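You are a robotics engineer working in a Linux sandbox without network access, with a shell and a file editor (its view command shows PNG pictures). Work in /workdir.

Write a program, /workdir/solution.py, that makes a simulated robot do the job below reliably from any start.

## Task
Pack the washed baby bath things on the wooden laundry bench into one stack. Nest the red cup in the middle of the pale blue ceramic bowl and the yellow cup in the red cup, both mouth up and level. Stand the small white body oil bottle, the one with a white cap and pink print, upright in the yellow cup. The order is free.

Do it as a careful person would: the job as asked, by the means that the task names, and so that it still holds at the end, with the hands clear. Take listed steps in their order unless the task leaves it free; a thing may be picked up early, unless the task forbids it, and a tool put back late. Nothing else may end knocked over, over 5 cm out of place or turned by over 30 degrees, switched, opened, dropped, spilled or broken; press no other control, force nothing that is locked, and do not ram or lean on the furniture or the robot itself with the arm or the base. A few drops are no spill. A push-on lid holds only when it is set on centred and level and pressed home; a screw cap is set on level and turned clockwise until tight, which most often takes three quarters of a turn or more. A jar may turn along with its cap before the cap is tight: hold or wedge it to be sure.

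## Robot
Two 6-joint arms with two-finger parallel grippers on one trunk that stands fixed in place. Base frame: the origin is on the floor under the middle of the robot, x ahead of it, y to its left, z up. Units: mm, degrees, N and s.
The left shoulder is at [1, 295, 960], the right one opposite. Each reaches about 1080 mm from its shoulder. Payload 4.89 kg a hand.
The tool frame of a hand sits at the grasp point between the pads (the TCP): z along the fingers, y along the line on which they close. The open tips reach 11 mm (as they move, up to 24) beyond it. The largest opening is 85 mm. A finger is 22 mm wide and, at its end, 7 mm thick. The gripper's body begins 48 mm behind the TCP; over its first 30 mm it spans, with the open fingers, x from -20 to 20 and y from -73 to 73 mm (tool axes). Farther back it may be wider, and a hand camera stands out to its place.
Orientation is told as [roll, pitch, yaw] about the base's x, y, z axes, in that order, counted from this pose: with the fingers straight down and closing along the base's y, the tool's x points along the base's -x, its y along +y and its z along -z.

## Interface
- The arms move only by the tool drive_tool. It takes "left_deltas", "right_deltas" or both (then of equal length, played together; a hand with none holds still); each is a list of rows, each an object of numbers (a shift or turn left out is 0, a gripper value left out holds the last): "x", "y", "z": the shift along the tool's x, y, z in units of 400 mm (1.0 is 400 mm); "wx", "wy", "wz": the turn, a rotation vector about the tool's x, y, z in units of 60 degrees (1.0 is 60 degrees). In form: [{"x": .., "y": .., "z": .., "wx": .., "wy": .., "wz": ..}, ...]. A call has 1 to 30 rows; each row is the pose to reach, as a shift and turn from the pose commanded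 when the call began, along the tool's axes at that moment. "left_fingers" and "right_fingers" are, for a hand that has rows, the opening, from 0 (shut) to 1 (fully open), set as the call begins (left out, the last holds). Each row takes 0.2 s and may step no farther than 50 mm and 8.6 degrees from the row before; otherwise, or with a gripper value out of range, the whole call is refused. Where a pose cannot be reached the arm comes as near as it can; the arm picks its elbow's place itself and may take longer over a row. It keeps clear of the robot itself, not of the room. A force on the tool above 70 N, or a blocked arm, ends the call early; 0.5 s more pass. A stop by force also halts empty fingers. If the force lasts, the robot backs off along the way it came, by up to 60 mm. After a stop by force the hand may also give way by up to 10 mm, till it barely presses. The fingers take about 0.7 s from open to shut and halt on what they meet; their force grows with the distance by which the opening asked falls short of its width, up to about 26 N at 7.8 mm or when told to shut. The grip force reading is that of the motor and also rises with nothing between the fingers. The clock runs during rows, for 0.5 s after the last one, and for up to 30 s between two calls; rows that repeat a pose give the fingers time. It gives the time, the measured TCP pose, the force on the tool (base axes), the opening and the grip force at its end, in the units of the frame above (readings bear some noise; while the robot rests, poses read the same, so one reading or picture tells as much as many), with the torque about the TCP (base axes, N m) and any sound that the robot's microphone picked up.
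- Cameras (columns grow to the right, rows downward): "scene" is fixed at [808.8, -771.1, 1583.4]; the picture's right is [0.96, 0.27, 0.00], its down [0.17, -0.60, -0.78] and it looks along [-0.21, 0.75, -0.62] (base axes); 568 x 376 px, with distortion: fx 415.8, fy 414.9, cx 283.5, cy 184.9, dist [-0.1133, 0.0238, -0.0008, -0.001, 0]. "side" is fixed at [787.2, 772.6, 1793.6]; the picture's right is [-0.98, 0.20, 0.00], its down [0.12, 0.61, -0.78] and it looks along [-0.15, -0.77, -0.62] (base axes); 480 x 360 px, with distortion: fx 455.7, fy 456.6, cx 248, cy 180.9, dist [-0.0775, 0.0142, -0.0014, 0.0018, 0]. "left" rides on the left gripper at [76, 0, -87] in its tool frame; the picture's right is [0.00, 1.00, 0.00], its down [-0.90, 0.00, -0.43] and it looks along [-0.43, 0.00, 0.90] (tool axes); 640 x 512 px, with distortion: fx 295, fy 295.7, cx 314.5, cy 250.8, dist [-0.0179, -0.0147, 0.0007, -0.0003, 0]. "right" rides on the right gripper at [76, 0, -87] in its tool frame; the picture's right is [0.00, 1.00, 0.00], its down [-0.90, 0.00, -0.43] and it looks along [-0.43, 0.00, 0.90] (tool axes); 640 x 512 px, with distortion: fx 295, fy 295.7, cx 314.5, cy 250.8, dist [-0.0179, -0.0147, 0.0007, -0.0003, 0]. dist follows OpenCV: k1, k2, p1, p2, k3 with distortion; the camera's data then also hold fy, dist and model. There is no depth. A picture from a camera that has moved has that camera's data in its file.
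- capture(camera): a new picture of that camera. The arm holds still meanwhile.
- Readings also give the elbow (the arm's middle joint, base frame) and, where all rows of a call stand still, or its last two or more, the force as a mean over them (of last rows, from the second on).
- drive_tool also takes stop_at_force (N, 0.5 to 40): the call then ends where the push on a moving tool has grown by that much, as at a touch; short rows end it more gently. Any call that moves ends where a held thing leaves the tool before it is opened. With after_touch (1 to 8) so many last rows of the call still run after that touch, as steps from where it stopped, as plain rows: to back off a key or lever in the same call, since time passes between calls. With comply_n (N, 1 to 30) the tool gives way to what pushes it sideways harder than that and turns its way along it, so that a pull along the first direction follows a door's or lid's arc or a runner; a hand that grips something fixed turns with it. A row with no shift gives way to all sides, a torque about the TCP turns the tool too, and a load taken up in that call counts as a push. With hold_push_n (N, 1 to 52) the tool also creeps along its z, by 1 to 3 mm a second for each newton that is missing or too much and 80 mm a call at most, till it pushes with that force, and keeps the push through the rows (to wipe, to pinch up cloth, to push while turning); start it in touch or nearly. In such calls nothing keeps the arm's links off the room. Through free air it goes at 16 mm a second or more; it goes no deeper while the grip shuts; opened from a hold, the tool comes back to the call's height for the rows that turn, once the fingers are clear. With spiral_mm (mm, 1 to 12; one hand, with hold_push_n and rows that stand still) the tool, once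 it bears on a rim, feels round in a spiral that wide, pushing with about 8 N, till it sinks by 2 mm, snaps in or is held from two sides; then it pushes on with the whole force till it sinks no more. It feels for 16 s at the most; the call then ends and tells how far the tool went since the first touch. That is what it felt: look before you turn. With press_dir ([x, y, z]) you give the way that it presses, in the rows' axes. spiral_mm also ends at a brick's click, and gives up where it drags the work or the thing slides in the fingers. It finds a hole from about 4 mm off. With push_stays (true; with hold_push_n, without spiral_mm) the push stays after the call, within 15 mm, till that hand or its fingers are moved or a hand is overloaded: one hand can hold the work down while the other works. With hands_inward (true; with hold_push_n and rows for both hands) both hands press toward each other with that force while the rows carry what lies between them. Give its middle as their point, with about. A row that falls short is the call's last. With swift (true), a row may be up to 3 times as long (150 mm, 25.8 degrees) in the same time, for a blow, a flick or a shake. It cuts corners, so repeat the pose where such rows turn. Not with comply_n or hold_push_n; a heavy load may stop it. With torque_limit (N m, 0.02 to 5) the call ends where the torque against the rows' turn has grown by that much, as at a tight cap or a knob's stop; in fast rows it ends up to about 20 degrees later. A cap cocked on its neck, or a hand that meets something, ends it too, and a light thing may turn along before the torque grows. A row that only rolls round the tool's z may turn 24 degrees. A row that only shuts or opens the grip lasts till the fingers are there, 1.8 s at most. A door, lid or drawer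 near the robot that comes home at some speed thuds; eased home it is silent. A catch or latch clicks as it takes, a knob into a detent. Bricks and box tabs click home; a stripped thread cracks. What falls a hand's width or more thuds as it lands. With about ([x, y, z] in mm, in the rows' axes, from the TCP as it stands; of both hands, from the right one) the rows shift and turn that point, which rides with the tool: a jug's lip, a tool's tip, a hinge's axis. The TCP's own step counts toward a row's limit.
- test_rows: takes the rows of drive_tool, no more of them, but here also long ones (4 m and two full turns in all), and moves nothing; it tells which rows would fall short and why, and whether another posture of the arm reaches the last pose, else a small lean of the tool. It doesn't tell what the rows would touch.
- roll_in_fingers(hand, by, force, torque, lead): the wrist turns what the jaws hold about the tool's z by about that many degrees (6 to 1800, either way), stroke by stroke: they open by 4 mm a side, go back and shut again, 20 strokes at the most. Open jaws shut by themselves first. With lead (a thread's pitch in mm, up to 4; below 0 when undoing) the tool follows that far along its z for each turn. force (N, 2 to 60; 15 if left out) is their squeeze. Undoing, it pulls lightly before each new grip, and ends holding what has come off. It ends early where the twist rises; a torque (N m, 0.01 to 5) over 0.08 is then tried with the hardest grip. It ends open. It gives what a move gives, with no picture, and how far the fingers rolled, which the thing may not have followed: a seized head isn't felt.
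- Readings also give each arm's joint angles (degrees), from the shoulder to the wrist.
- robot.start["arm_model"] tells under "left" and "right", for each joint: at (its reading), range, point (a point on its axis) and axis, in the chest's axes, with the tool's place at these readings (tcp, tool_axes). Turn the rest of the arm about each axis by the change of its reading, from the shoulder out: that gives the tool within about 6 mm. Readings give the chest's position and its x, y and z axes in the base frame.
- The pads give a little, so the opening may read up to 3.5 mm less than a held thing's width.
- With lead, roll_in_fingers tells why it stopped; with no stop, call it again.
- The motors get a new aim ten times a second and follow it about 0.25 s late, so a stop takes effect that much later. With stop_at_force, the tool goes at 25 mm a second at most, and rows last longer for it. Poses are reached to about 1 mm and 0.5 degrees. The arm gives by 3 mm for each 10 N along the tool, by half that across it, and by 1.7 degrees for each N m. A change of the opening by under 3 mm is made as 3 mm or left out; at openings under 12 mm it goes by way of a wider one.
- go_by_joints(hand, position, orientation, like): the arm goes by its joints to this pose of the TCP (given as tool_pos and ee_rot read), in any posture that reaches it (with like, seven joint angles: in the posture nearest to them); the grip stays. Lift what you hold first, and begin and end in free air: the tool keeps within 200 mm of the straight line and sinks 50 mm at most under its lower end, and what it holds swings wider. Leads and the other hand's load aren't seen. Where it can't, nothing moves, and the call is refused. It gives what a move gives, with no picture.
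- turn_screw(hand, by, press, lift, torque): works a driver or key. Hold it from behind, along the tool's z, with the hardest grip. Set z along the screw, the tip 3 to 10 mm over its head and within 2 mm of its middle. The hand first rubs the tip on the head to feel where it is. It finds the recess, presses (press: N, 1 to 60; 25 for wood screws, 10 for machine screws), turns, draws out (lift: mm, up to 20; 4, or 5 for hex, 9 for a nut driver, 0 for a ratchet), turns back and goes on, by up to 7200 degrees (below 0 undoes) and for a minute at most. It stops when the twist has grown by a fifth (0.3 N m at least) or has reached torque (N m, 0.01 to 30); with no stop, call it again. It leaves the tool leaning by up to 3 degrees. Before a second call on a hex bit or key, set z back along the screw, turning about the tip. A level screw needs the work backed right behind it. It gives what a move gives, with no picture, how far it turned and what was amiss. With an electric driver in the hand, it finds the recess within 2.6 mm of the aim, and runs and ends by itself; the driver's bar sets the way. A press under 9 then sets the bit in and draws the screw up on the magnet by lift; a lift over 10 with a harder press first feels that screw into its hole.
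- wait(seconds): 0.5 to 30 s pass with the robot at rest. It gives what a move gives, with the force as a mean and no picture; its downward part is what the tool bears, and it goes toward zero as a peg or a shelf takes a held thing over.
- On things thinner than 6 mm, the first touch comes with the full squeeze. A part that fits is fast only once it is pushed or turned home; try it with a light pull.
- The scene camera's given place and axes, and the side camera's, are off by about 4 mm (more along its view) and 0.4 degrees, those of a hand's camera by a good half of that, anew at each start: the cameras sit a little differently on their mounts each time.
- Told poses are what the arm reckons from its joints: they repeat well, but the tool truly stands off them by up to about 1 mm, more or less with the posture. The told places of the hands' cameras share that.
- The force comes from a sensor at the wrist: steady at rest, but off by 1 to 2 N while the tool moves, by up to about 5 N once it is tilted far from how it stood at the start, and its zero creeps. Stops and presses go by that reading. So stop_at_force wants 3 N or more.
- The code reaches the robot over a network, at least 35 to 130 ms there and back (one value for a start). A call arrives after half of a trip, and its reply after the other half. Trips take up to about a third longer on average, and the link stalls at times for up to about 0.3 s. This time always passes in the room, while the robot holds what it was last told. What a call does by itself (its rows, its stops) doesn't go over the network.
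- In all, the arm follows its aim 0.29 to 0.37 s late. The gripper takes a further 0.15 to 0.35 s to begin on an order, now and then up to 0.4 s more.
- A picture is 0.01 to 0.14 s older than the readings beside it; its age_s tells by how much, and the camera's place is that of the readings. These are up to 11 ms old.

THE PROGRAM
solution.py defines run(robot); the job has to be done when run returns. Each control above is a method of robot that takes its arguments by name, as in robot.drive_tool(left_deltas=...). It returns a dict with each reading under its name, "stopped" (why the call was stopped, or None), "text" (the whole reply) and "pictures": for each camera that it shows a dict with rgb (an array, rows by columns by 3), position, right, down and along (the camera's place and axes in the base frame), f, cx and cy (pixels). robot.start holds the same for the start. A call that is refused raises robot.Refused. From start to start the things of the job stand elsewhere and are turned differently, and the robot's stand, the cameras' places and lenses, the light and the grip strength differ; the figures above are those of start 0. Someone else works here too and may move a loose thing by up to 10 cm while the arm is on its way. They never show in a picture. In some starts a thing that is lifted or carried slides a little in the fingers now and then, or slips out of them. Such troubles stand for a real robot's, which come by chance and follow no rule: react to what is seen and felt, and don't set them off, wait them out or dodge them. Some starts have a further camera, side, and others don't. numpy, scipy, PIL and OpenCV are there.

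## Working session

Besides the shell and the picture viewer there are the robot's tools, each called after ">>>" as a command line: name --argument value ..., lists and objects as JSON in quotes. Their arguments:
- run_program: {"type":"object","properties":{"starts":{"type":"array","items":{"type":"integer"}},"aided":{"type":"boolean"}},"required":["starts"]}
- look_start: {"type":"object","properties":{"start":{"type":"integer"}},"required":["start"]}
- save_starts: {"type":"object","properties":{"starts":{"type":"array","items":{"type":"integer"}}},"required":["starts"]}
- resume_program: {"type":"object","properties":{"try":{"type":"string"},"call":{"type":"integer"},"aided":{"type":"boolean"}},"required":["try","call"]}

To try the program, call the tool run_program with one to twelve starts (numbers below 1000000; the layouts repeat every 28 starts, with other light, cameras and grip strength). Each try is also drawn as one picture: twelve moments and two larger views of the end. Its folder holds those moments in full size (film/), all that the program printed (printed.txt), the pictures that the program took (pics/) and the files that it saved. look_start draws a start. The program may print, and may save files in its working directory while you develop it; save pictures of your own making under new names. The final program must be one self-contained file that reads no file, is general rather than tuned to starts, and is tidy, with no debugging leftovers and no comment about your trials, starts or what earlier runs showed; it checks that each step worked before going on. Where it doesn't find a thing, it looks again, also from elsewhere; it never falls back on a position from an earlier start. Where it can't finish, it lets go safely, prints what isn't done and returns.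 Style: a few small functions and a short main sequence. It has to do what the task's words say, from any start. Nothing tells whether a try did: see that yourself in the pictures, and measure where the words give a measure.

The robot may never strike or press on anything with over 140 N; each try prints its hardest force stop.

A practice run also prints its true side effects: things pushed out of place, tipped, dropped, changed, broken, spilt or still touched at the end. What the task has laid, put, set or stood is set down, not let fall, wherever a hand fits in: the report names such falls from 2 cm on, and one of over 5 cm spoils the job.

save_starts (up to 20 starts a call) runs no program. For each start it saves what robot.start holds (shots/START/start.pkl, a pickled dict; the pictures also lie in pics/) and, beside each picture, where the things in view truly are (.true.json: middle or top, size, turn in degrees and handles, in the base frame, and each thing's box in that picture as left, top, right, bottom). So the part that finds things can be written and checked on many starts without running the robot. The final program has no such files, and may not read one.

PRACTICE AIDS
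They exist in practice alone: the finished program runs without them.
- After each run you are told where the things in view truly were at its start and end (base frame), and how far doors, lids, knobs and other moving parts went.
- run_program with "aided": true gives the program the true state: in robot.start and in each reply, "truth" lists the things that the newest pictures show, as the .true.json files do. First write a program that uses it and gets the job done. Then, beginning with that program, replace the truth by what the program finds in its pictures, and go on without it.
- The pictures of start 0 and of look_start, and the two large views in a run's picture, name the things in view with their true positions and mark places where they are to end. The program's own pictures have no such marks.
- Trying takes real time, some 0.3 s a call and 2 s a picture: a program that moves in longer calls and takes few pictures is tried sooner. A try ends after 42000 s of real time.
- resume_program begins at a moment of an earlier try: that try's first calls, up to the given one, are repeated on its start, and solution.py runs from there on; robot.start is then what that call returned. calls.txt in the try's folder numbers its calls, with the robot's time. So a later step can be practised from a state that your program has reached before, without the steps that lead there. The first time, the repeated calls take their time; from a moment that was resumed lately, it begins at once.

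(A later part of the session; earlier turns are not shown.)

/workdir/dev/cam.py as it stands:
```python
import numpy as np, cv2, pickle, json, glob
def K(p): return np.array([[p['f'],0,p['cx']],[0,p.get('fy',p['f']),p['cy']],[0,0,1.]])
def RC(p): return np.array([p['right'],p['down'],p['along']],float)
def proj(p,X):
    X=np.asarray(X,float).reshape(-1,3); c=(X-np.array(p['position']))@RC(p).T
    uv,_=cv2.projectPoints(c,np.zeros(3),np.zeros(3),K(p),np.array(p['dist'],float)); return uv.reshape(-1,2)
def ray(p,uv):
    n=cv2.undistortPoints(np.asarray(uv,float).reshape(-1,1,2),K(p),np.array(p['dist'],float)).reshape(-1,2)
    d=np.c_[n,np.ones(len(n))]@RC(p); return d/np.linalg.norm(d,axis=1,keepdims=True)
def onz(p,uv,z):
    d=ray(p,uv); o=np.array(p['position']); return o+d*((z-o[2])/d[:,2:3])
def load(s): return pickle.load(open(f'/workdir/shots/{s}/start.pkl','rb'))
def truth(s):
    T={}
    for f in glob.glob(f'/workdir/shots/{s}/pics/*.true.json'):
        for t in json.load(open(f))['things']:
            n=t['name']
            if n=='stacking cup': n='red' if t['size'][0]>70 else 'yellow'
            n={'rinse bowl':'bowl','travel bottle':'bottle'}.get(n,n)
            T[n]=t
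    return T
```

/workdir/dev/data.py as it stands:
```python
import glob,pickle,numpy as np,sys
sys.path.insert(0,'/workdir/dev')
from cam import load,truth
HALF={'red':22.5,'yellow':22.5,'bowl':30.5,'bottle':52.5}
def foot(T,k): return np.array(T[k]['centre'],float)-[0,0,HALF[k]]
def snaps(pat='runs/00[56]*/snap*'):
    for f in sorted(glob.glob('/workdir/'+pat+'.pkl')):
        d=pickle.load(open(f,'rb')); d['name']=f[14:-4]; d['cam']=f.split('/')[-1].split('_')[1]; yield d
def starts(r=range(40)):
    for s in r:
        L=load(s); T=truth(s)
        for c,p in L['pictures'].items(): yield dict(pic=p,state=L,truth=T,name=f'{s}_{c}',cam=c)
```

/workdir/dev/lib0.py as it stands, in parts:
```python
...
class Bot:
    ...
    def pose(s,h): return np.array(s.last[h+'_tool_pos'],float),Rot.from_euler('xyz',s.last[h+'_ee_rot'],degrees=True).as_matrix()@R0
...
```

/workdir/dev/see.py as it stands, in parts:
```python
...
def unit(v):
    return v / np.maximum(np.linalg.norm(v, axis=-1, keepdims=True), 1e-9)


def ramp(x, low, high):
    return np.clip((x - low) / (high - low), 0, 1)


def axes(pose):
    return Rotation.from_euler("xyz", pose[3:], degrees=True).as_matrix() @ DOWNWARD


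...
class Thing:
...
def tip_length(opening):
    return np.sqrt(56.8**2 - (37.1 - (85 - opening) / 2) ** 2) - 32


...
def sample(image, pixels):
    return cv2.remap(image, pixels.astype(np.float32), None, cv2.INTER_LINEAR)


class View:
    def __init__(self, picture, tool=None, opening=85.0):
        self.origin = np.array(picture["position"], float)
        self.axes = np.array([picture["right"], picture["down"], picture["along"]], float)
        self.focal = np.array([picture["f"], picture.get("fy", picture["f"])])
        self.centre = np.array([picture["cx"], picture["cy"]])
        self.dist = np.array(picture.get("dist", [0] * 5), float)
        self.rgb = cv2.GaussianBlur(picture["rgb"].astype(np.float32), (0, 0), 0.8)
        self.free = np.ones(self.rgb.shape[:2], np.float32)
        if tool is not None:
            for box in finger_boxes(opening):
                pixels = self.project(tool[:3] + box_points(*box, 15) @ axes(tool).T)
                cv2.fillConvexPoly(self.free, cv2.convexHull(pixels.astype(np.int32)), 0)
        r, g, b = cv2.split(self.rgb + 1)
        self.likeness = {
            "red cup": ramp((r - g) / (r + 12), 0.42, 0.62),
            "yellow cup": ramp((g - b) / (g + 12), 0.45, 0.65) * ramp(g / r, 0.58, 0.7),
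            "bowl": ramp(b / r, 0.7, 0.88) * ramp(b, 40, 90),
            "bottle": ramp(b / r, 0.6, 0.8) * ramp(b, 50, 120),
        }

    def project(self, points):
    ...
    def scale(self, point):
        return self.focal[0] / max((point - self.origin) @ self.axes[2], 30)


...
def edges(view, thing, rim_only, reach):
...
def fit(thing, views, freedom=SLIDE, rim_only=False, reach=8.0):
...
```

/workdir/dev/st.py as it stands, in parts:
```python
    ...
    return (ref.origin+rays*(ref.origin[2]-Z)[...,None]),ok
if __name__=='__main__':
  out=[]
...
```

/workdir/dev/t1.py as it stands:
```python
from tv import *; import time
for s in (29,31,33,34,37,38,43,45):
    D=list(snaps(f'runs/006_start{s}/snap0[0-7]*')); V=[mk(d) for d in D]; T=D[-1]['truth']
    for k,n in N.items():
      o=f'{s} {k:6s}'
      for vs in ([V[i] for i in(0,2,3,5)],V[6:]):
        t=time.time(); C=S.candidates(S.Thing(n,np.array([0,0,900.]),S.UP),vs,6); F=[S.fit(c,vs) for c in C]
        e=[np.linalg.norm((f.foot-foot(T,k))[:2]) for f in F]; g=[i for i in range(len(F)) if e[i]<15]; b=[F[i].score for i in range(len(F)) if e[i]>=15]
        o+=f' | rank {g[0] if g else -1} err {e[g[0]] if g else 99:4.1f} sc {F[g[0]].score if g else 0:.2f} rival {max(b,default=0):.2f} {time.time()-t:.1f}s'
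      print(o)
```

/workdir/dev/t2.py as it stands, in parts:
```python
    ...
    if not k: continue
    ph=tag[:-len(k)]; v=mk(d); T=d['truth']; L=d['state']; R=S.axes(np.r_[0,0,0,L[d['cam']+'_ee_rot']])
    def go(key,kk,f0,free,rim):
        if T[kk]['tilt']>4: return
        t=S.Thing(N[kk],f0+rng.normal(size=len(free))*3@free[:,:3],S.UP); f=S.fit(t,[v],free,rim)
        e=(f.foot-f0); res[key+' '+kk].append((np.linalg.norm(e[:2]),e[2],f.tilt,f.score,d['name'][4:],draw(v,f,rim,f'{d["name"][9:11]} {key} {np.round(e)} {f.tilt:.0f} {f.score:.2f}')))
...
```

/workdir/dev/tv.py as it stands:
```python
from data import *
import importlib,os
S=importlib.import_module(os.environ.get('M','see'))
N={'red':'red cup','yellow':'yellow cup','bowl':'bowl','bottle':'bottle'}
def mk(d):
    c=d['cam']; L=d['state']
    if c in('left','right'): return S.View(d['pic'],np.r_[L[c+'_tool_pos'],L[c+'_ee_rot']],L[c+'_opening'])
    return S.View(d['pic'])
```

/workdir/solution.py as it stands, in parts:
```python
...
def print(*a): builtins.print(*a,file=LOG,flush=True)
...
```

View /workdir/dev/m1.png

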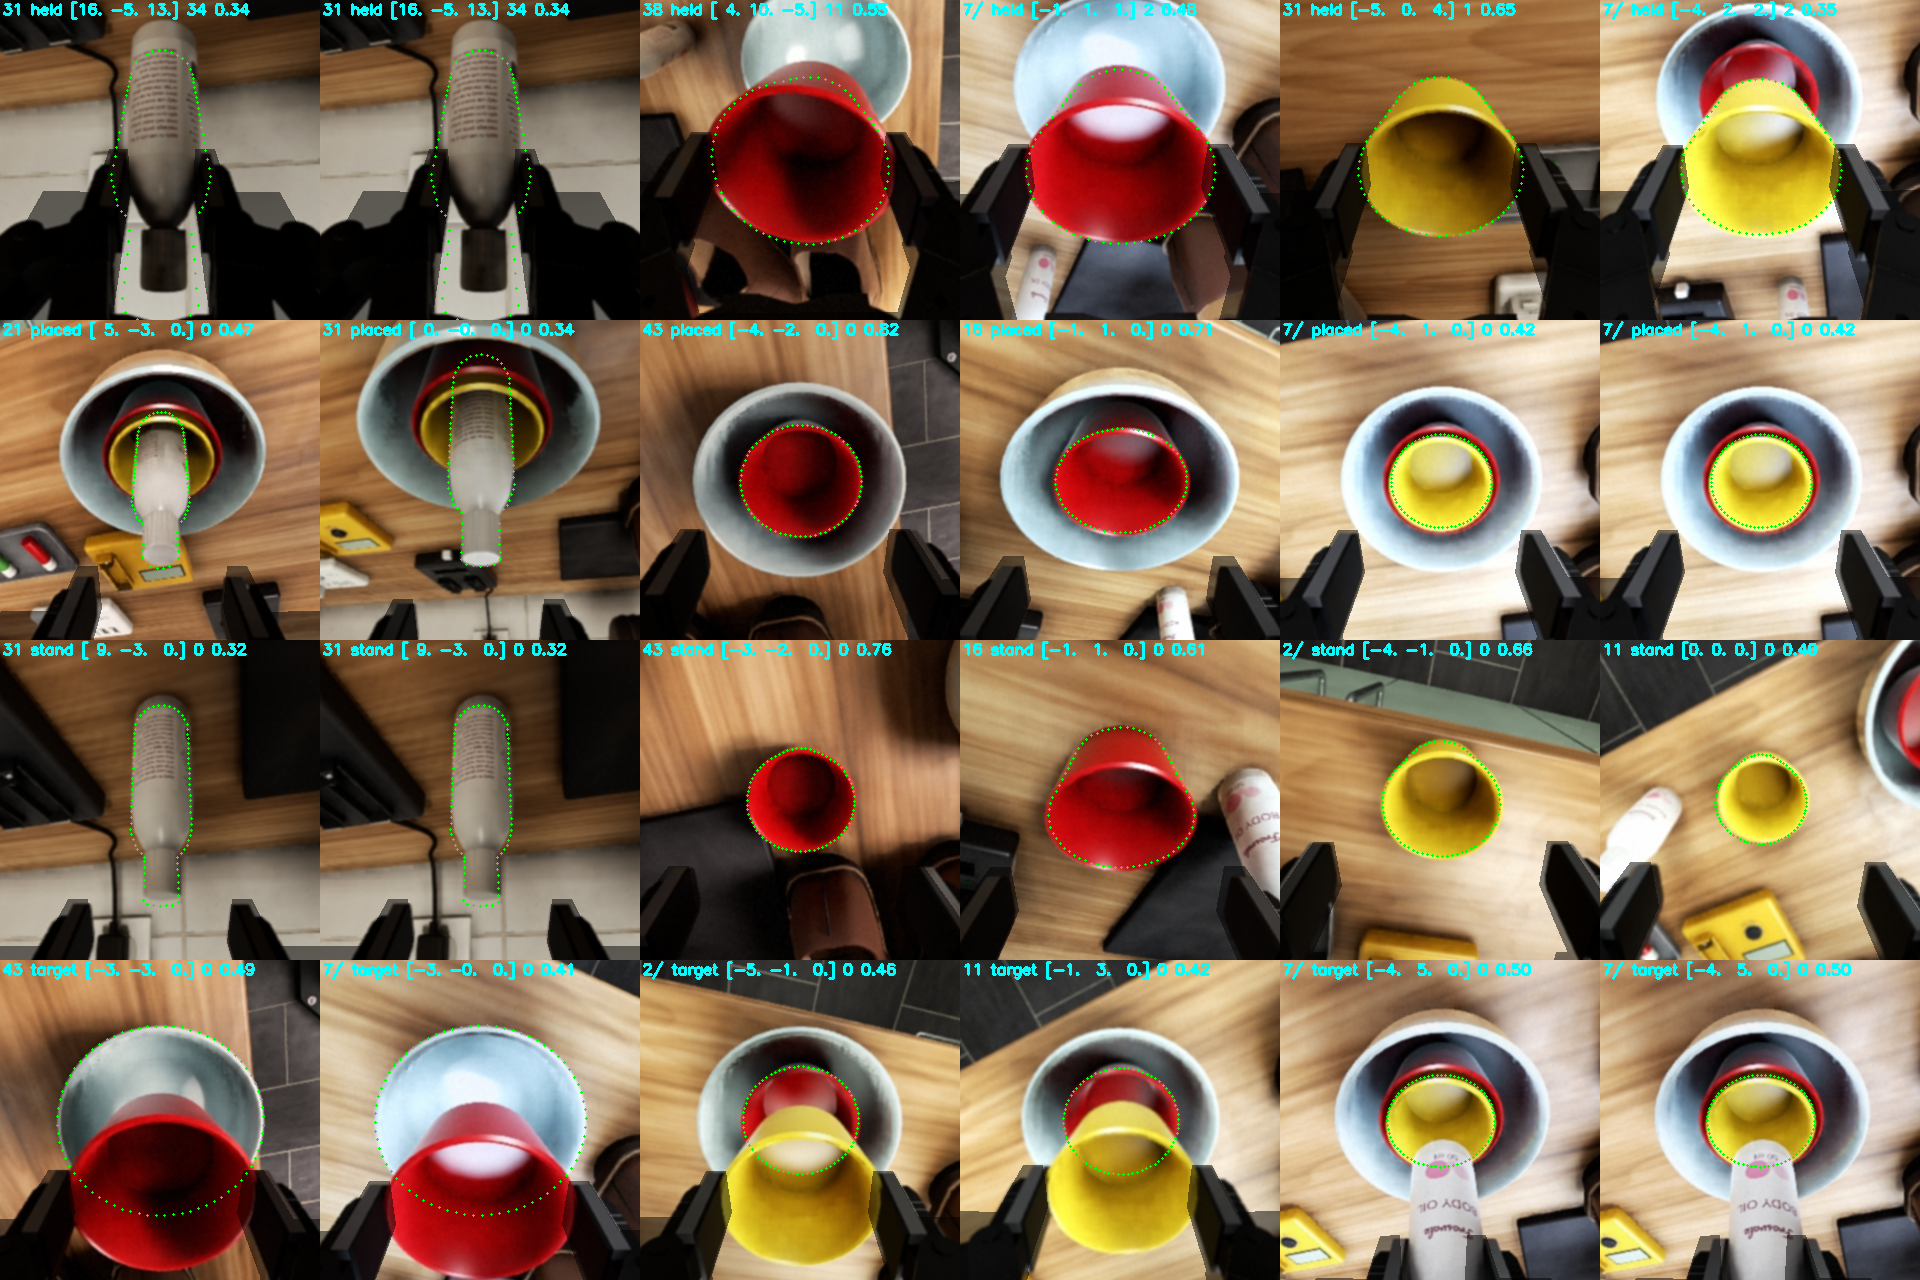

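```bash
cd /workdir/dev; cat > t3.py <<'E'
from tv import *; import cv2
rows=[]
for s in (29,31,34,38):
    D=list(snaps(f'runs/006_start{s}/snap0[0-5]*')); r=[]
    for k in(0,3):
        v=mk(D[k]); L=D[k]['state']; c=D[k]['cam']; pose=np.r_[L[c+'_tool_pos'],L[c+'_ee_rot']]; w=L[c+'_opening']; print(s,c,w,(v.origin-pose[:3])@S.axes(pose),v.focal,v.centre)
        im=np.max([d['pic']['rgb'] for d in D[k:k+3]],0)[...,::-1]; im=(255*(im/255.)**.6).astype(np.uint8); Z=3
        im=cv2.resize(im,None,fx=Z,fy=Z,interpolation=cv2.INTER_CUBIC)
        for sg in(1,-1):
            B=np.array([[x,sg*y,z] for x in(-11,11) for y in(w/2,w/2+7.5) for z in(11-37,11)]); u=(v.project(pose[:3]+B@S.axes(pose).T)+.5)*Z
            for i in range(8):
                for b in(1,2,4):
                    if i&b: cv2.line(im,tuple(u[i].astype(int)),tuple(u[i-b].astype(int)),(0,255,0),1)
        r+= [im[280*Z:410*Z,80*Z:240*Z],im[280*Z:410*Z,390*Z:550*Z]]
    rows.append(np.hstack(r))
cv2.imwrite('m1.png',np.vstack(rows))
E
python t3.py
```

```text
29 left 85.2 [ 75.38169953  -0.45155596 -86.83481717] [295.  295.7] [314.5 250.8]
29 right 85.2 [ 75.97957472   0.18465388 -87.30733147] [295.  295.7] [314.5 250.8]
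31 left 85.1 [ 74.80784171   0.17880351 -86.75295296] [295.  295.7] [314.5 250.8]
31 right 85.1 [ 75.72200742  -0.44671396 -87.82686399] [295.  295.7] [314.5 250.8]
34 left 85.1 [ 76.18340731  -0.45181089 -86.98088479] [295.  295.7] [314.5 250.8]
34 right 85.1 [ 75.93845833   0.2        -87.12296222] [295.  295.7] [314.5 250.8]
38 left 85.1 [ 76.01924858  -1.06834249 -86.83082684] [295.  295.7] [314.5 250.8]
38 right 85.1 [ 75.81377029   0.5        -87.64104196] [295.  295.7] [314.5 250.8]
```

View /workdir/dev/m1.png

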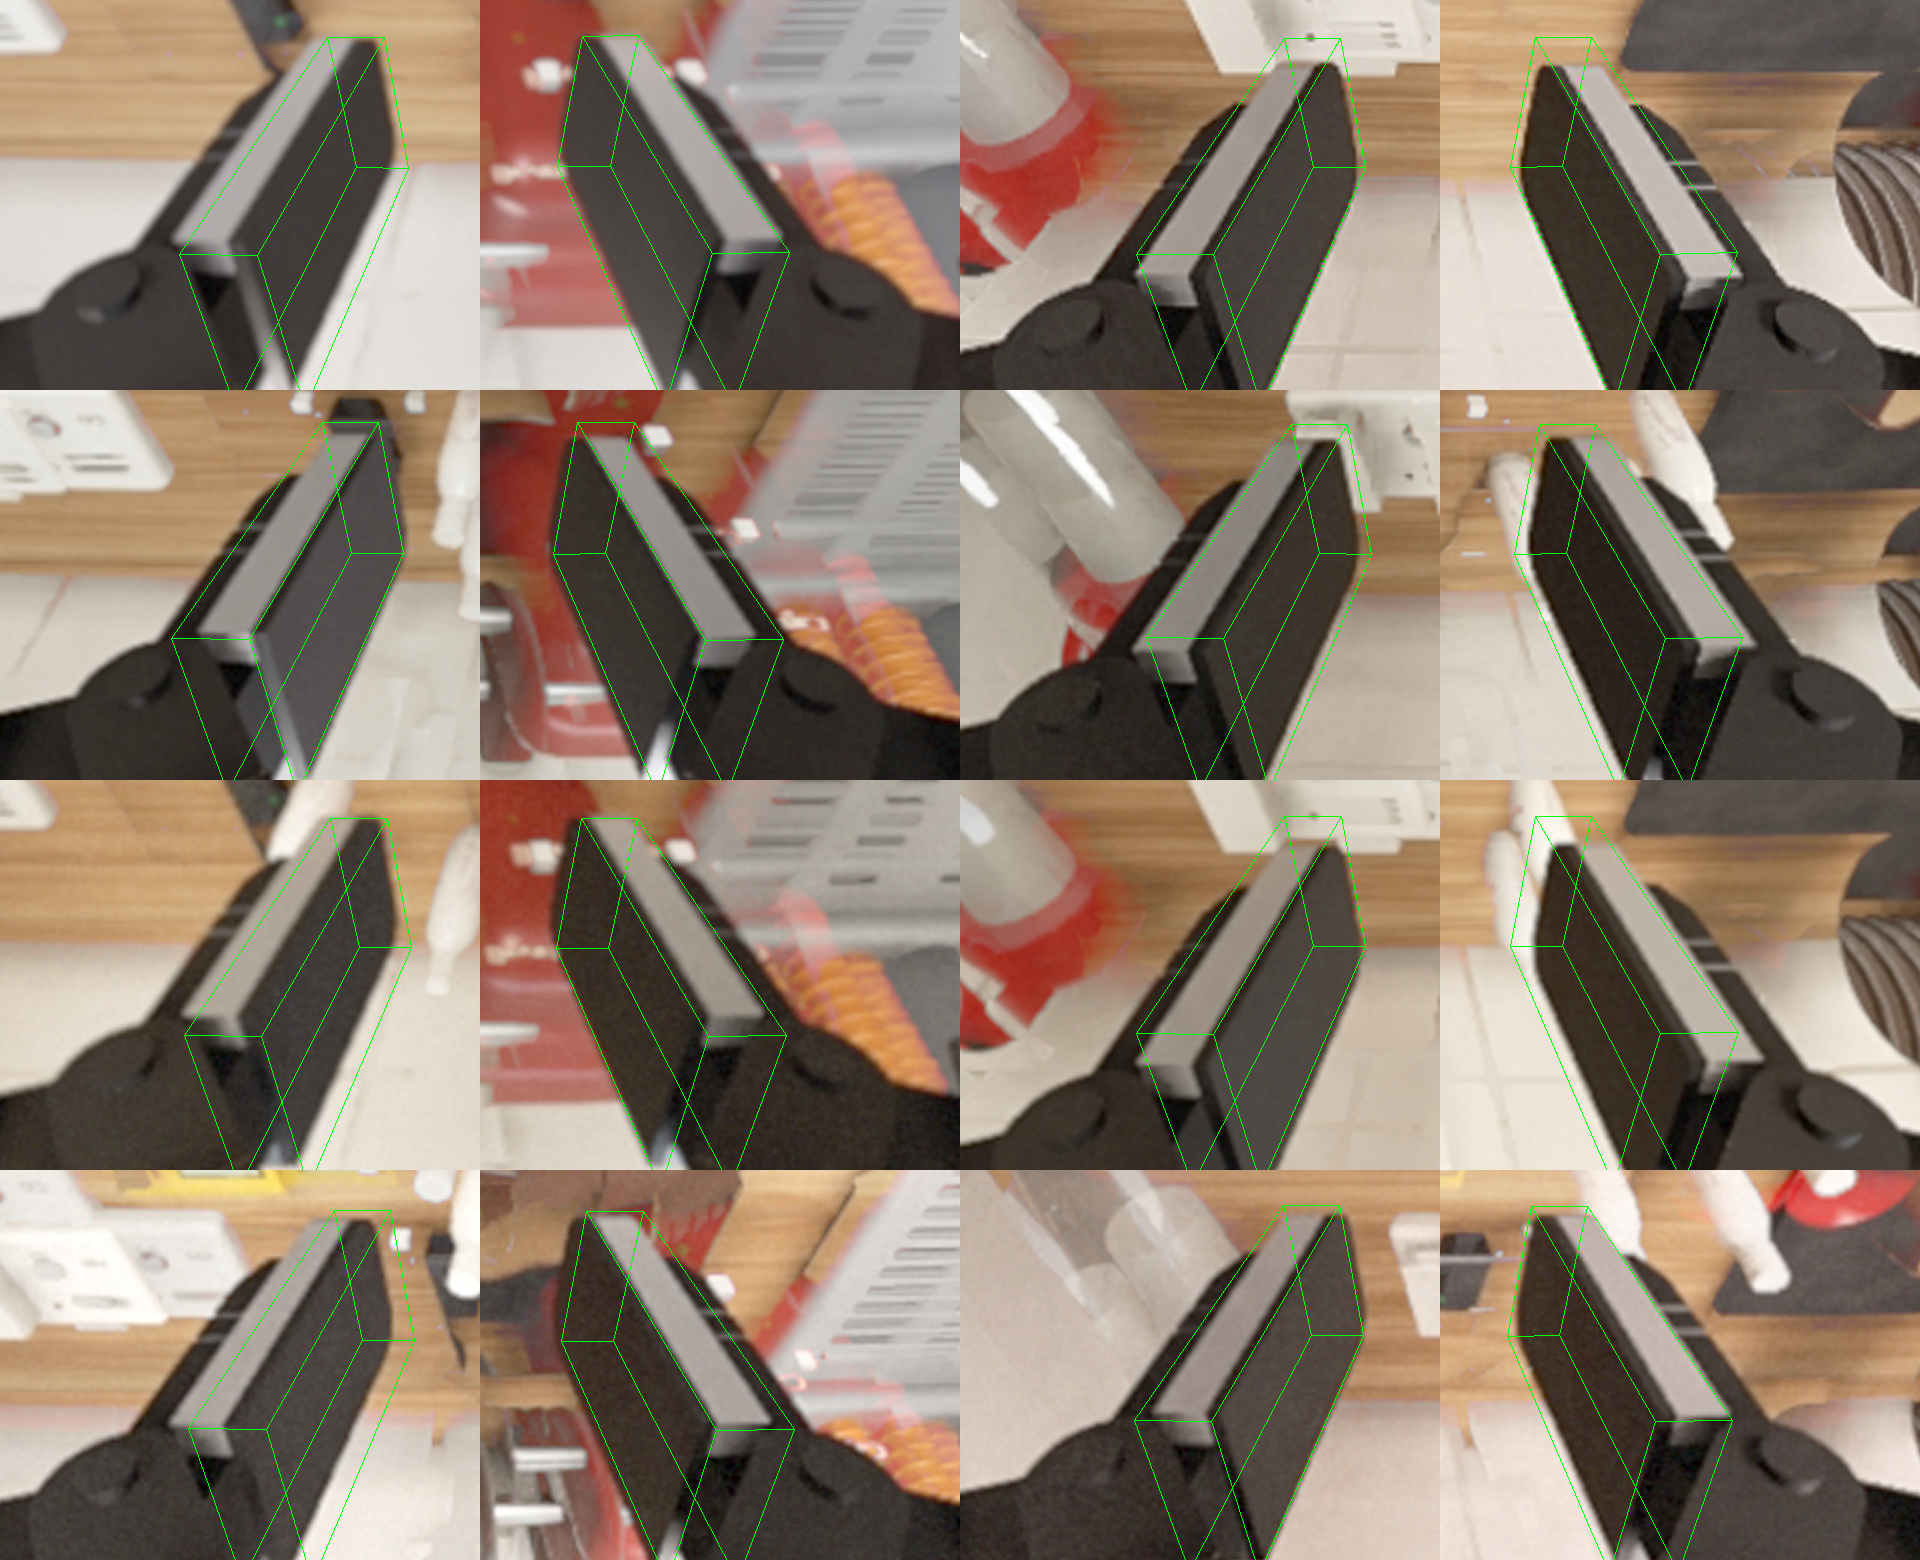

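```bash
cd /workdir/dev; cat >> see.py <<'E'


def mount_error(view, tool, opening):
    low, high, back = opening / 2 + 2.1, opening / 2 + 7.5, tip_length(opening) - 37
    marks = [((11, s * y, z), (0, s * way, 0)) for s in (1, -1) for y, way in ((low, 1), (high, -1)) for z in back + np.arange(2, 22, 3)]
    marks += [((11, s * y, back), (0, 0, 1)) for s in (1, -1) for y in np.linspace(low + 1, high - 1, 4)]
    spots, inward = np.array(marks).transpose(1, 0, 2) @ axes(tool).T
    grey, error = view.rgb.mean(2), np.zeros(3)
    for pitch in (1.0, 0.2):
        trials = error + pitch * (np.indices((17, 17, 17)).reshape(3, -1).T - 8)
        places = tool[:3] + spots - (trials @ view.axes)[:, None]
        gap = inward * (0.3 + pitch / 2)
        contrast = sample(grey, view.project(places + gap)) - sample(grey, view.project(places - gap))
        error = trials[contrast.mean(1).argmax()]
    return error, contrast.mean(1).max()
E
cat > t4.py <<'E'
from tv import *; import collections
for s in (0,5,17):
  for d in starts([s]):
    c=d['cam']
    if c in('left','right'):
        L=d['state']; v=mk(d); p=np.r_[L[c+'_tool_pos'],L[c+'_ee_rot']]; print(s,c,(v.origin-p[:3])@S.axes(p),np.round(v.axes@S.axes(p),4).ravel())
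A=np.array([[0,1,0],[-.9004,0,-.4350],[-.4350,0,.9004]])
E=collections.defaultdict(list)
for d in snaps():
    c=d['cam']
    if c not in('left','right') or d['state'][c+'_opening']<84: continue
    v=mk(d); L=d['state']; p=np.r_[L[c+'_tool_pos'],L[c+'_ee_rot']]
    m=(v.origin-p[:3])@S.axes(p); p[:3]=v.origin-S.axes(p)@[76,0,-87]
    e,q=S.mount_error(v,p,85.2); E[d['name'].split('/')[0][9:],c].append(np.r_[e,q,m])
for k,v in E.items(): v=np.array(v); print(k,len(v),np.round(np.median(v,0)[:4],1),'spread',np.round(np.ptp(v,axis=0),1))
print(np.mean([np.median(v,0) for v in E.values()],0),np.std([np.median(v,0) for v in E.values()],0))
for d in starts(range(29,35)):
    c=d['cam']
    if c in('left','right'):
        v=mk(d); L=d['state']; p=np.r_[L[c+'_tool_pos'],L[c+'_ee_rot']]; print(d['name'],S.mount_error(v,p,85.2))
E
python t4.py
```

```text
0 right [ 75.8   0.7 -87.7] [-7.000e-04  1.000e+00  2.000e-04 -9.030e-01 -5.000e-04 -4.297e-01
 -4.297e-01 -5.000e-04  9.030e-01]
0 left [ 76.4  -0.7 -86.9] [-3.000e-04  1.000e+00  6.000e-04 -9.032e-01 -1.000e-04 -4.293e-01
 -4.293e-01 -7.000e-04  9.032e-01]
5 right [ 75.69515218   0.7        -87.46475826] [ 3.000e-04  1.000e+00 -6.000e-04 -9.034e-01  1.000e-04 -4.287e-01
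 -4.287e-01  8.000e-04  9.034e-01]
5 left [ 76.45091302  -0.58120654 -87.06784767] [ 4.000e-04  1.000e+00 -1.100e-03 -9.030e-01 -1.000e-04 -4.299e-01
 -4.299e-01  1.100e-03  9.030e-01]
17 right [ 75.3  -0.4 -87.5] [-2.000e-04  1.000e+00 -2.000e-04 -9.027e-01 -2.000e-04 -4.303e-01
 -4.303e-01  1.000e-04  9.027e-01]
17 left [ 75.8   1.1 -87. ] [-1.000e-04  1.000e+00  7.000e-04 -9.029e-01  3.000e-04 -4.299e-01
 -4.299e-01 -7.000e-04  9.029e-01]
('11', 'left') 4 [-0.8  1.2 -2.6 60. ] spread [ 0.2  0.2  0.4 10.7  0.4  0.1  0.4]
('12', 'left') 4 [ 1.9  0.6  3.4 63.7] spread [0.2 0.  0.4 5.7 0.2 0.4 0.5]
('12', 'right') 2 [ 2.7  1.4  2.  48.1] spread [4.2 2.4 8.4 9.6 0.3 0.1 0.2]
('16', 'right') 4 [ 0.  -1.   3.7 66.5] spread [ 0.4  0.   0.2 27.1  0.9  0.2  0.6]
('2', 'left') 2 [ 1.2 -1.   0.8 69. ] spread [0.  0.  0.  5.3 0.3 0.3 0.8]
('2', 'right') 2 [-0.1  1.2  3.  47.6] spread [0.2 0.  0.  1.7 0.3 0.  0. ]
('21', 'left') 2 [ 0.9 -2.   0.  54.9] spread [0.2 0.  0.  5.6 0.3 0.2 0.3]
('21', 'right') 2 [ 0.2  1.3 -0.4 49.4] spread [0.  0.2 0.  2.6 0.3 0.3 0.1]
('22', 'left') 2 [-0.2 -1.4  0.5 58.7] spread [0.  0.  0.2 3.  0.1 0.5 0.3]
('22', 'right') 2 [-1.6  0.   2.8 56.5] spread [0.  0.  0.  3.  0.1 0.  0.2]
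('4', 'left') 2 [-1.2  1.5  0.7 53.1] spread [0.  0.2 0.2 4.1 0.4 0.6 0.2]
('4', 'right') 2 [-0.8 -1.4  1.3 49.6] spread [0.  0.  0.2 2.3 0.1 0.3 0.1]
('7', 'right') 4 [-0.2  1.3  2.8 60.9] spread [ 0.   0.2  0.4 17.4  0.4  0.5  0.2]
('29', 'left') 3 [ 0.4  1.8  0.8 57.6] spread [0.2 0.  0.  2.6 0.3 0.5 0.6]
('29', 'right') 7 [ 0.2 -1.8  0.6 67.5] spread [ 0.   0.2  0.2 41.2  0.9  0.3  0.1]
('31', 'left') 5 [ 0.4 -0.2 -3.8 46.4] spread [ 0.   0.2  0.2 23.5  0.6  1.5  0.2]
('31', 'right') 5 [-0.6  0.6  1.8 55.3] spread [0.  0.2 0.2 7.3 0.2 0.3 0.3]
('33', 'left') 7 [ 1.2 -1.2 -1.  35.1] spread [ 4.4  6.2  8.2 28.9  0.5  0.3  0.5]
('33', 'right') 3 [-0.4 -1.   0.4 49.1] spread [0.  0.  0.  4.3 0.1 0.1 0.6]
('34', 'left') 3 [ 0.8  1.2 -1.6 52.2] spread [0.2 0.  0.2 2.1 0.3 0.3 0.3]
('34', 'right') 7 [-1.  -1.8  2.2 58. ] spread [ 4.   3.   7.4 29.   0.7  0.8  0.6]
('37', 'left') 7 [ 1.6 -2.4  0.2 46.1] spread [ 4.4  7.4  8.  34.8  0.4  0.6  0.5]
('37', 'right') 3 [ 0.8 -0.8 -0.6 70. ] spread [ 0.2  0.   0.2 14.7  0.1  0.5  0.1]
('38', 'left') 7 [ 1.   0.4  0.  61. ] spread [ 0.2  0.2  0.2 46.6  1.2  1.4  0.7]
('38', 'right') 3 [-0.2  0.4 -1.8 61.9] spread [0.  0.  0.  4.5 0.3 0.3 0.5]
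('43', 'left') 5 [-1.6  2.2  1.2 61.2] spread [ 0.2  0.   0.  34.4  1.1  0.5  0.5]
('43', 'right') 5 [-1.   0.8  0.  63.4] spread [ 0.2  0.2  0.2 15.   0.5  0.2  0.3]
('45', 'left') 7 [-0.2  0.6  0.8 37.1] spread [ 4.2  5.6  5.6 32.1  0.9  0.7  0.5]
('45', 'right') 3 [ 1.6  1.4 -1.  62.4] spread [ 0.2  0.2  0.2 13.9  0.5  0.1  0. ]
[ 1.72413793e-01  6.55172414e-02  5.58620690e-01  5.59405483e+01
  7.56381588e+01  2.94268352e-02 -8.73040920e+01] [1.05140187 1.30179607 1.7501758  8.661217   0.49843049 0.59796239
 0.27652578]
29_right (array([ 0. , -1.6,  1.2]), np.float32(84.57519))
29_left (array([1. , 1.2, 0.8]), np.float32(80.273506))
30_right (array([ 1. , -2.6, -5.8]), np.float32(76.080734))
30_left (array([ 1.4, -0.8, -3. ]), np.float32(81.06856))
31_right (array([0.2, 0.4, 2. ]), np.float32(65.32022))
31_left (array([ 0.2, -1.2, -4.6]), np.float32(51.825226))
32_right (array([ 1.8, -0.4, -1. ]), np.float32(77.45301))
32_left (array([ 4.2,  0. , -0.8]), np.float32(75.58477))
33_right (array([-1. , -1.2,  1. ]), np.float32(65.110756))
33_left (array([ 2.6, -1.6, -1.2]), np.float32(77.246124))
34_right (array([-1.6, -1.8,  2.8]), np.float32(66.3498))
34_left (array([ 1. ,  1.8, -1.4]), np.float32(71.822235))
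```

```bash
cd /workdir/dev; python - <<'E'
s=open('see.py').read()
s=s.replace('''def __init__(self, picture, tool=None, opening=85.0):
        self.origin = np.array(picture["position"], float)
        self.axes = np.array([picture["right"], picture["down"], picture["along"]], float)''','''def __init__(self, picture, tool=None, opening=85.0, error=np.zeros(3)):
        self.axes = np.array([picture["right"], picture["down"], picture["along"]], float)
        self.origin = picture["position"] + error @ self.axes''')
s=s.replace('''"bottle": ramp(b / r, 0.6, 0.8) * ramp(b, 50, 120),''','''"bottle": ramp(b / r, 0.58, 0.78) * ramp(b, 25, 85),''')
s=s.replace('''"red cup": ramp((r - g) / (r + 12), 0.42, 0.62),''','''"red cup": ramp((r - g) / (r + 12), 0.36, 0.6),''')
open('see.py','w').write(s)
E
cat > tv.py <<'E'
from data import *
import importlib,os,collections
S=importlib.import_module(os.environ.get('M','see'))
N={'red':'red cup','yellow':'yellow cup','bowl':'bowl','bottle':'bottle'}
def tool(d):
    c=d['cam']; L=d['state']; p=np.r_[L[c+'_tool_pos'],L[c+'_ee_rot']]; p[:3]=d['pic']['position']-S.axes(p)@[75.7,0,-87.3]; return p
if not os.path.exists('cal.pkl'):
    E=collections.defaultdict(list)
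    for d in snaps():
        c=d['cam']
        if c in('left','right') and d['state'][c+'_opening']>84 and ('pre' in d['name'] or 'survey' in d['name']):
            E[d['name'].split('/')[0],c].append(S.mount_error(S.View(d['pic']),tool(d),85.2)[0])
    pickle.dump({k:np.median(v,0) for k,v in E.items()},open('cal.pkl','wb'))
CAL=pickle.load(open('cal.pkl','rb'))
def mk(d):
    c=d['cam']; L=d['state']
    if c in('left','right'): return S.View(d['pic'],tool(d),L[c+'_opening'],CAL.get((d['name'].split('/')[0],c),np.zeros(3)))
    return S.View(d['pic'])
E
python - <<'E'
s=open('t2.py').read()
s=s.replace("    ph=tag[:-len(k)];","    if (d['name'].split('/')[0],d['cam']) not in CAL: continue\n    ph=tag[:-len(k)];")
s=s.replace("*3@free","*2@free").replace("f=S.fit(t,[v],free,rim)","f=S.fit(t,[v],free,rim,5 if key=='held' else 8)")
open('t2.py','w').write(s)
E
python t2.py; python t1.py | cut -c1-60
```

```text
held bottle    n=14 err med 1.7 max 9.0 dz -6.9..9.7 tilt 3.3 max 16.6 score med 0.43 min 0.34
held red       n=16 err med 2.2 max 4.8 dz -3.2..2.3 tilt 1.1 max 6.2 score med 0.62 min 0.50
held yellow    n=18 err med 3.3 max 4.1 dz -3.0..3.3 tilt 1.9 max 2.8 score med 0.58 min 0.36
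placed bottle  n=8 err med 3.0 max 14.4 dz 0.0..0.0 tilt 0.0 max 0.0 score med 0.45 min 0.33
placed red     n=12 err med 1.8 max 2.3 dz 0.0..0.0 tilt 0.0 max 0.0 score med 0.77 min 0.70
placed yellow  n=12 err med 1.4 max 2.9 dz 0.0..0.0 tilt 0.0 max 0.0 score med 0.78 min 0.41
stand bottle   n=18 err med 1.3 max 7.0 dz 0.0..0.0 tilt 0.0 max 0.0 score med 0.66 min 0.44
stand red      n=40 err med 1.5 max 2.8 dz 0.0..0.0 tilt 0.0 max 0.0 score med 0.70 min 0.64
stand yellow   n=26 err med 1.6 max 2.8 dz 0.0..0.0 tilt 0.0 max 0.0 score med 0.66 min 0.42
target bowl    n=12 err med 1.4 max 2.6 dz 0.0..0.0 tilt 0.0 max 0.0 score med 0.48 min 0.41
target red     n=13 err med 2.3 max 3.3 dz 0.0..0.0 tilt 0.0 max 0.0 score med 0.46 min 0.43
target yellow  n=9 err med 2.7 max 4.0 dz 0.0..0.0 tilt 0.0 max 0.0 score med 0.63 min 0.53
29 red    | rank 0 err  1.2 sc 0.70 rival 0.33 0.2s | rank 0
29 yellow | rank 1 err  1.5 sc 0.74 rival 0.35 0.1s | rank 2
29 bowl   | rank 0 err  1.0 sc 0.76 rival 0.41 0.2s | rank 0
29 bottle | rank 0 err  1.4 sc 0.61 rival 0.32 1.1s | rank 2
31 red    | rank 0 err  2.5 sc 0.75 rival 0.37 0.2s | rank 0
31 yellow | rank 1 err  2.9 sc 0.75 rival 0.31 0.1s | rank 1
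31 bowl   | rank 0 err  2.7 sc 0.79 rival 0.47 0.2s | rank 0
31 bottle | rank 0 err  3.4 sc 0.74 rival 0.33 1.2s | rank 0
33 red    | rank 0 err  1.3 sc 0.74 rival 0.42 0.2s | rank 0
33 yellow | rank 0 err  1.2 sc 0.63 rival 0.32 0.1s | rank 0
33 bowl   | rank 0 err  1.8 sc 0.64 rival 0.41 0.2s | rank 0
33 bottle | rank 0 err  1.8 sc 0.56 rival 0.35 1.2s | rank 0
34 red    | rank 0 err  3.7 sc 0.72 rival 0.34 0.2s | rank 0
34 yellow | rank 1 err  3.0 sc 0.60 rival 0.32 0.1s | rank 2
34 bowl   | rank 0 err  4.2 sc 0.72 rival 0.39 0.2s | rank 0
34 bottle | rank 0 err 10.0 sc 0.63 rival 0.28 1.2s | rank 2
37 red    | rank 0 err  2.3 sc 0.77 rival 0.46 0.2s | rank 0
37 yellow | rank 0 err  2.0 sc 0.62 rival 0.31 0.1s | rank 0
37 bowl   | rank 0 err  2.0 sc 0.58 rival 0.40 0.2s | rank 0
37 bottle | rank 0 err  1.8 sc 0.70 rival 0.37 1.3s | rank 0
38 red    | rank 0 err  1.7 sc 0.75 rival 0.45 0.2s | rank 0
38 yellow | rank 1 err  2.1 sc 0.58 rival 0.36 0.1s | rank 1
38 bowl   | rank 0 err  2.8 sc 0.73 rival 0.37 0.2s | rank 0
38 bottle | rank 0 err  2.9 sc 0.64 rival 0.33 1.3s | rank -
43 red    | rank 0 err  2.0 sc 0.76 rival 0.38 0.2s | rank 0
43 yellow | rank 0 err  1.5 sc 0.65 rival 0.29 0.1s | rank 1
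43 bowl   | rank 0 err  2.2 sc 0.75 rival 0.44 0.2s | rank 0
43 bottle | rank 0 err  1.8 sc 0.74 rival 0.34 1.3s | rank 0
45 red    | rank 0 err  1.1 sc 0.76 rival 0.38 0.2s | rank 0
45 yellow | rank 1 err  1.4 sc 0.65 rival 0.36 0.1s | rank 1
45 bowl   | rank 0 err  1.4 sc 0.79 rival 0.39 0.2s | rank 0
45 bottle | rank 0 err  1.3 sc 0.75 rival 0.36 1.3s | rank 1
```

View /workdir/dev/m1.png

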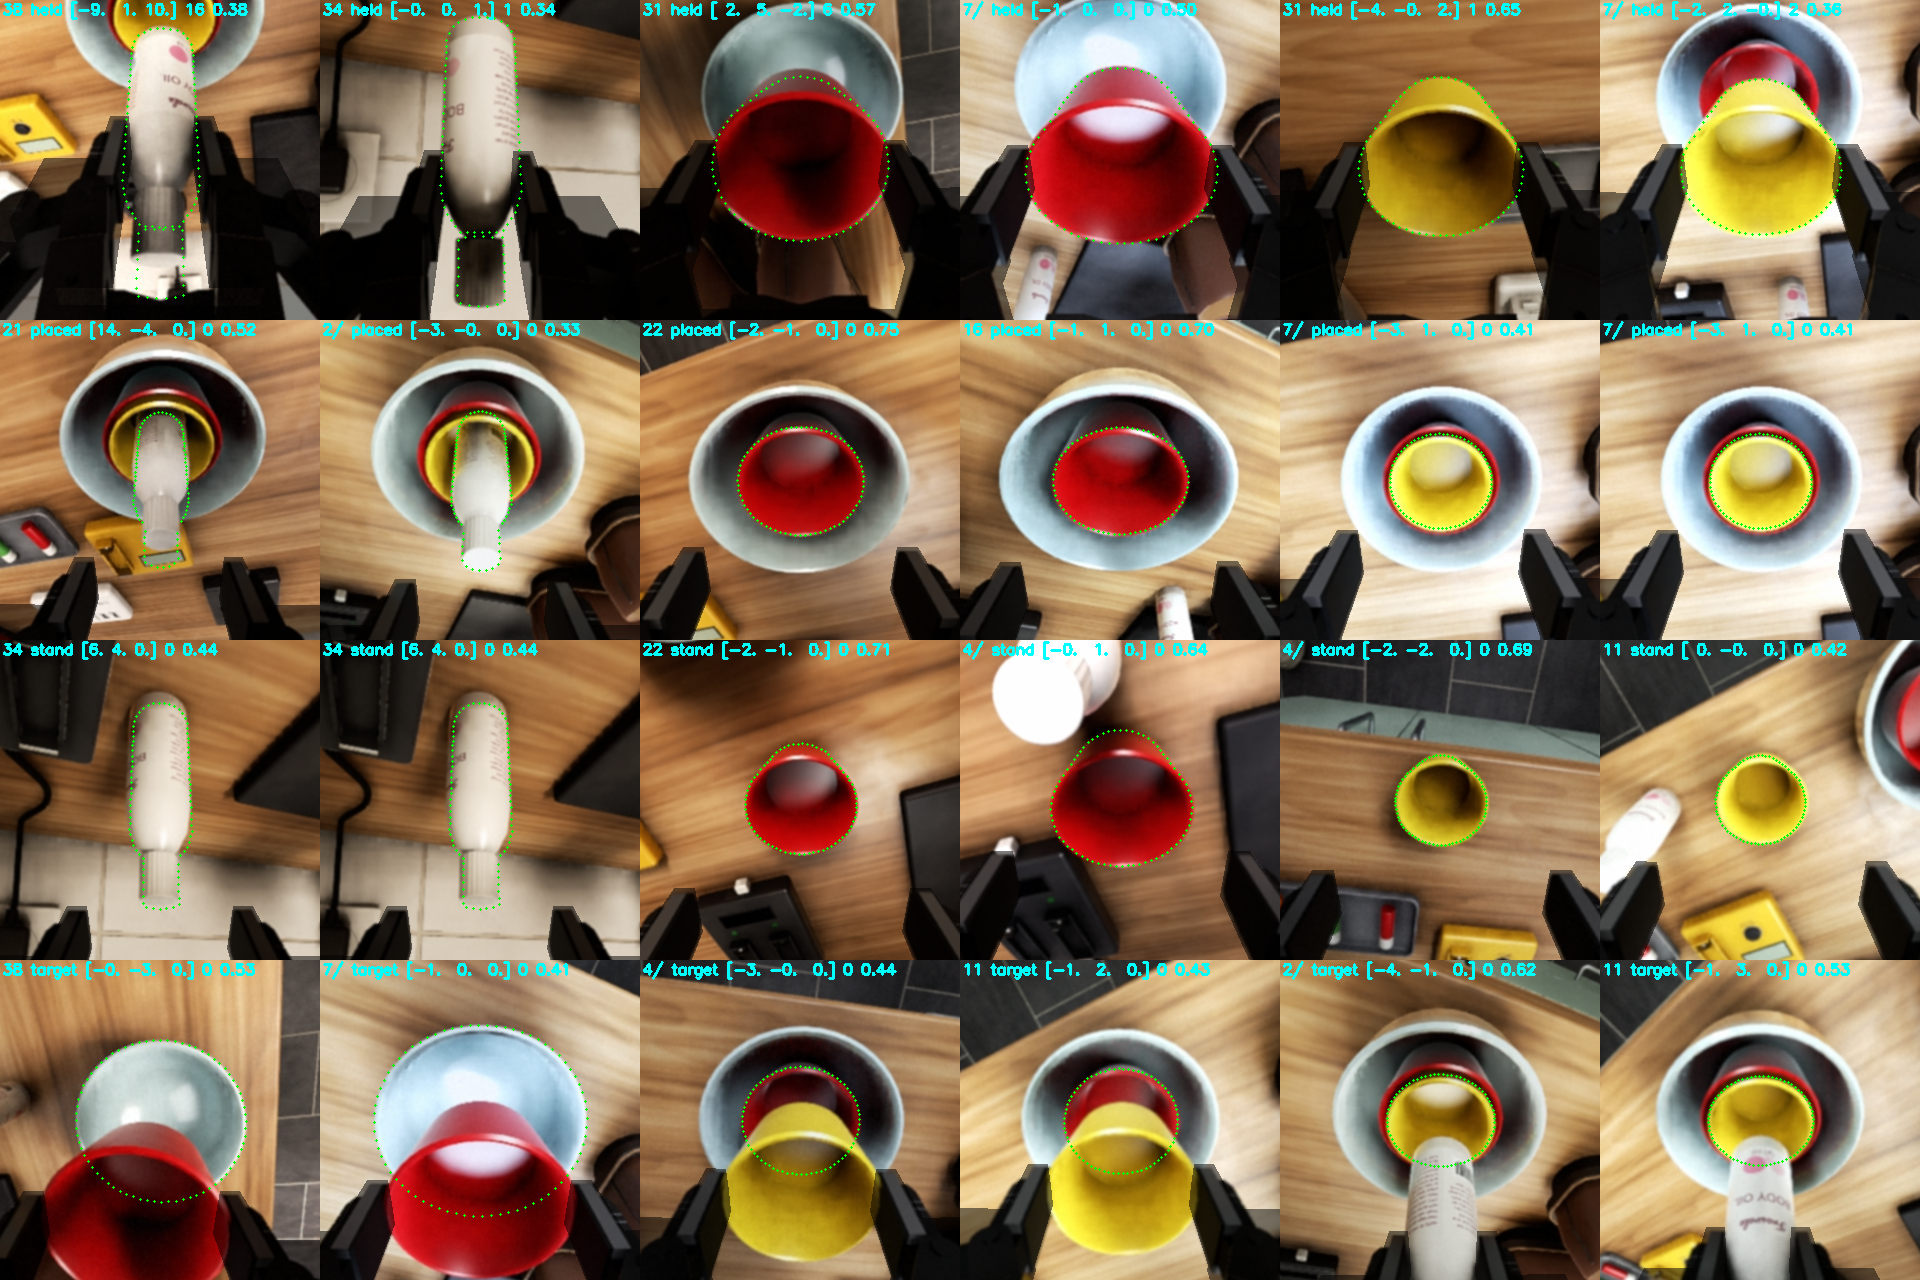

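```bash
cd /workdir/dev; cat > t5.py <<'E'
from tv import *; import cv2,collections,sys
Z={'red':904,'yellow':908,'bottle':912,'bowl':900}; DEST={'red':'bowl','yellow':'red','bottle':'yellow'}
cases=[]
for d in snaps():
    if (d['name'].split('/')[0],d['cam']) not in CAL: continue
    tag=d['name'].split('_')[-1]; k=next((k for k in DEST if tag.endswith(k)),None)
    if not k: continue
    ph=tag[:-len(k)]; v=mk(d); T=d['truth']; L=d['state']; R=S.axes(np.r_[0,0,0,L[d['cam']+'_ee_rot']])
    def go(key,kk,f0,free,rim):
        if T[kk]['tilt']<=3: cases.append((key,kk,f0,free,rim,v,R))
    if ph in('pre','near'): go('stand',k,np.r_[T[k]['centre'][:2],900.],S.SLIDE,False)
    if ph in('lift','over') and np.linalg.norm(np.array(T[k]['centre'])-L[d['cam']+'_tool_pos'])<45:
        go('held',k,foot(T,k)-[0,0,.3],np.vstack([np.r_[R[:,0],0,0,0],np.r_[R[:,2],0,0,0],np.r_[0,0,0,R[:,1]]]),False)
        if ph=='over': j=DEST[k]; go('target',j,np.r_[T[j]['centre'][:2],Z[j]],S.SLIDE,True)
    if ph=='up' and np.linalg.norm(np.subtract(T[k]['centre'],T['bowl']['centre'])[:2])<10: go('placed',k,np.r_[T[k]['centre'][:2],Z[k]],S.SLIDE,k!='bottle')
def ev(only=None):
    rng=np.random.default_rng(0); res=collections.defaultdict(list)
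    for key,kk,f0,free,rim,v,R in cases:
        if only and kk not in only: continue
        for _ in range(2):
            f=S.fit(S.Thing(N[kk],f0+rng.normal(size=len(free))*2@free[:,:3],S.UP),[v],free,rim,5 if key=='held' else 8); e=f.foot-f0
            y=S.unit(R[:,1]*[1,1,0]); x=np.cross(S.UP,y); res[key+' '+kk].append((e@x,e@y,e[2],f.tilt,f.score))
    for k,v in sorted(res.items()):
        a=np.array(v); print(f'{k:14s} mean',np.round(a.mean(0),1),'sd',np.round(a[:,:3].std(0),1),'max',np.round(np.abs(a[:,:4]).max(0),1),'minsc',round(a[:,4].min(),2))
if __name__=='__main__':
    ev()
    # radius check: mean edge offset in mm at the fitted pose
    o=collections.defaultdict(list)
    for key,kk,f0,free,rim,v,R in cases:
        if key in('placed','target','stand'):
            f=S.fit(S.Thing(N[kk],f0,S.UP),[v],free,rim); P,Nn,off,st=S.edges(v,f,rim or kk=='bowl',5); m=st.max(1)>.5
            w=st[m]**6; o[key,kk].append(np.median(w@off/w.sum(1))/v.scale(f.at(f.height)))
    for k,v in sorted(o.items()): print(k,np.round(np.nanmedian(v),2))
E
python t5.py
```

```text
held bottle    mean [1.7 0.  2.5 4.8 0.5] sd [3.4 0.  3.8] max [ 8.6  0.1 10.  16.3] minsc 0.33
held red       mean [-0.6  0.1  0.1  2.6  0.6] sd [3.4 0.2 2.3] max [7.8 0.5 4.5 8.9] minsc 0.49
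held yellow    mean [3.1 0.  2.  2.  0.6] sd [0.9 0.  1. ] max [4.1 0.  3.4 3.7] minsc 0.34
placed bottle  mean [-1.7  0.1  0.   0.   0.5] sd [5.6 1.1 0. ] max [14.4  2.2  0.   0. ] minsc 0.33
placed red     mean [1.  0.4 0.  0.  0.8] sd [0.6 1.1 0. ] max [2.  1.7 0.  0. ] minsc 0.7
placed yellow  mean [1.5 0.2 0.  0.  0.7] sd [0.7 0.8 0. ] max [2.9 1.5 0.  0. ] minsc 0.41
stand bottle   mean [-0.4  0.3  0.   0.   0.6] sd [2.4 0.9 0. ] max [6.8 1.8 0.  0. ] minsc 0.44
stand red      mean [ 1.  -0.2  0.   0.   0.7] sd [0.6 1.  0. ] max [2.2 2.1 0.  0. ] minsc 0.64
stand yellow   mean [ 1.4 -0.4  0.   0.   0.7] sd [0.7 0.7 0. ] max [2.7 1.6 0.  0. ] minsc 0.42
target bowl    mean [1.  0.1 0.  0.  0.5] sd [0.7 0.9 0. ] max [2.6 1.6 0.  0. ] minsc 0.41
target red     mean [2.2 0.2 0.  0.  0.5] sd [0.7 0.9 0. ] max [3.3 1.3 0.  0. ] minsc 0.43
target yellow  mean [2.4 0.3 0.  0.  0.6] sd [1. 1. 0.] max [4.  1.7 0.  0. ] minsc 0.53
('placed', 'bottle') 0.14
('placed', 'red') 0.63
('placed', 'yellow') 0.83
('stand', 'bottle') -0.03
('stand', 'red') 0.46
('stand', 'yellow') 0.56
('target', 'bowl') -0.03
('target', 'red') 0.35
('target', 'yellow') 0.63
```

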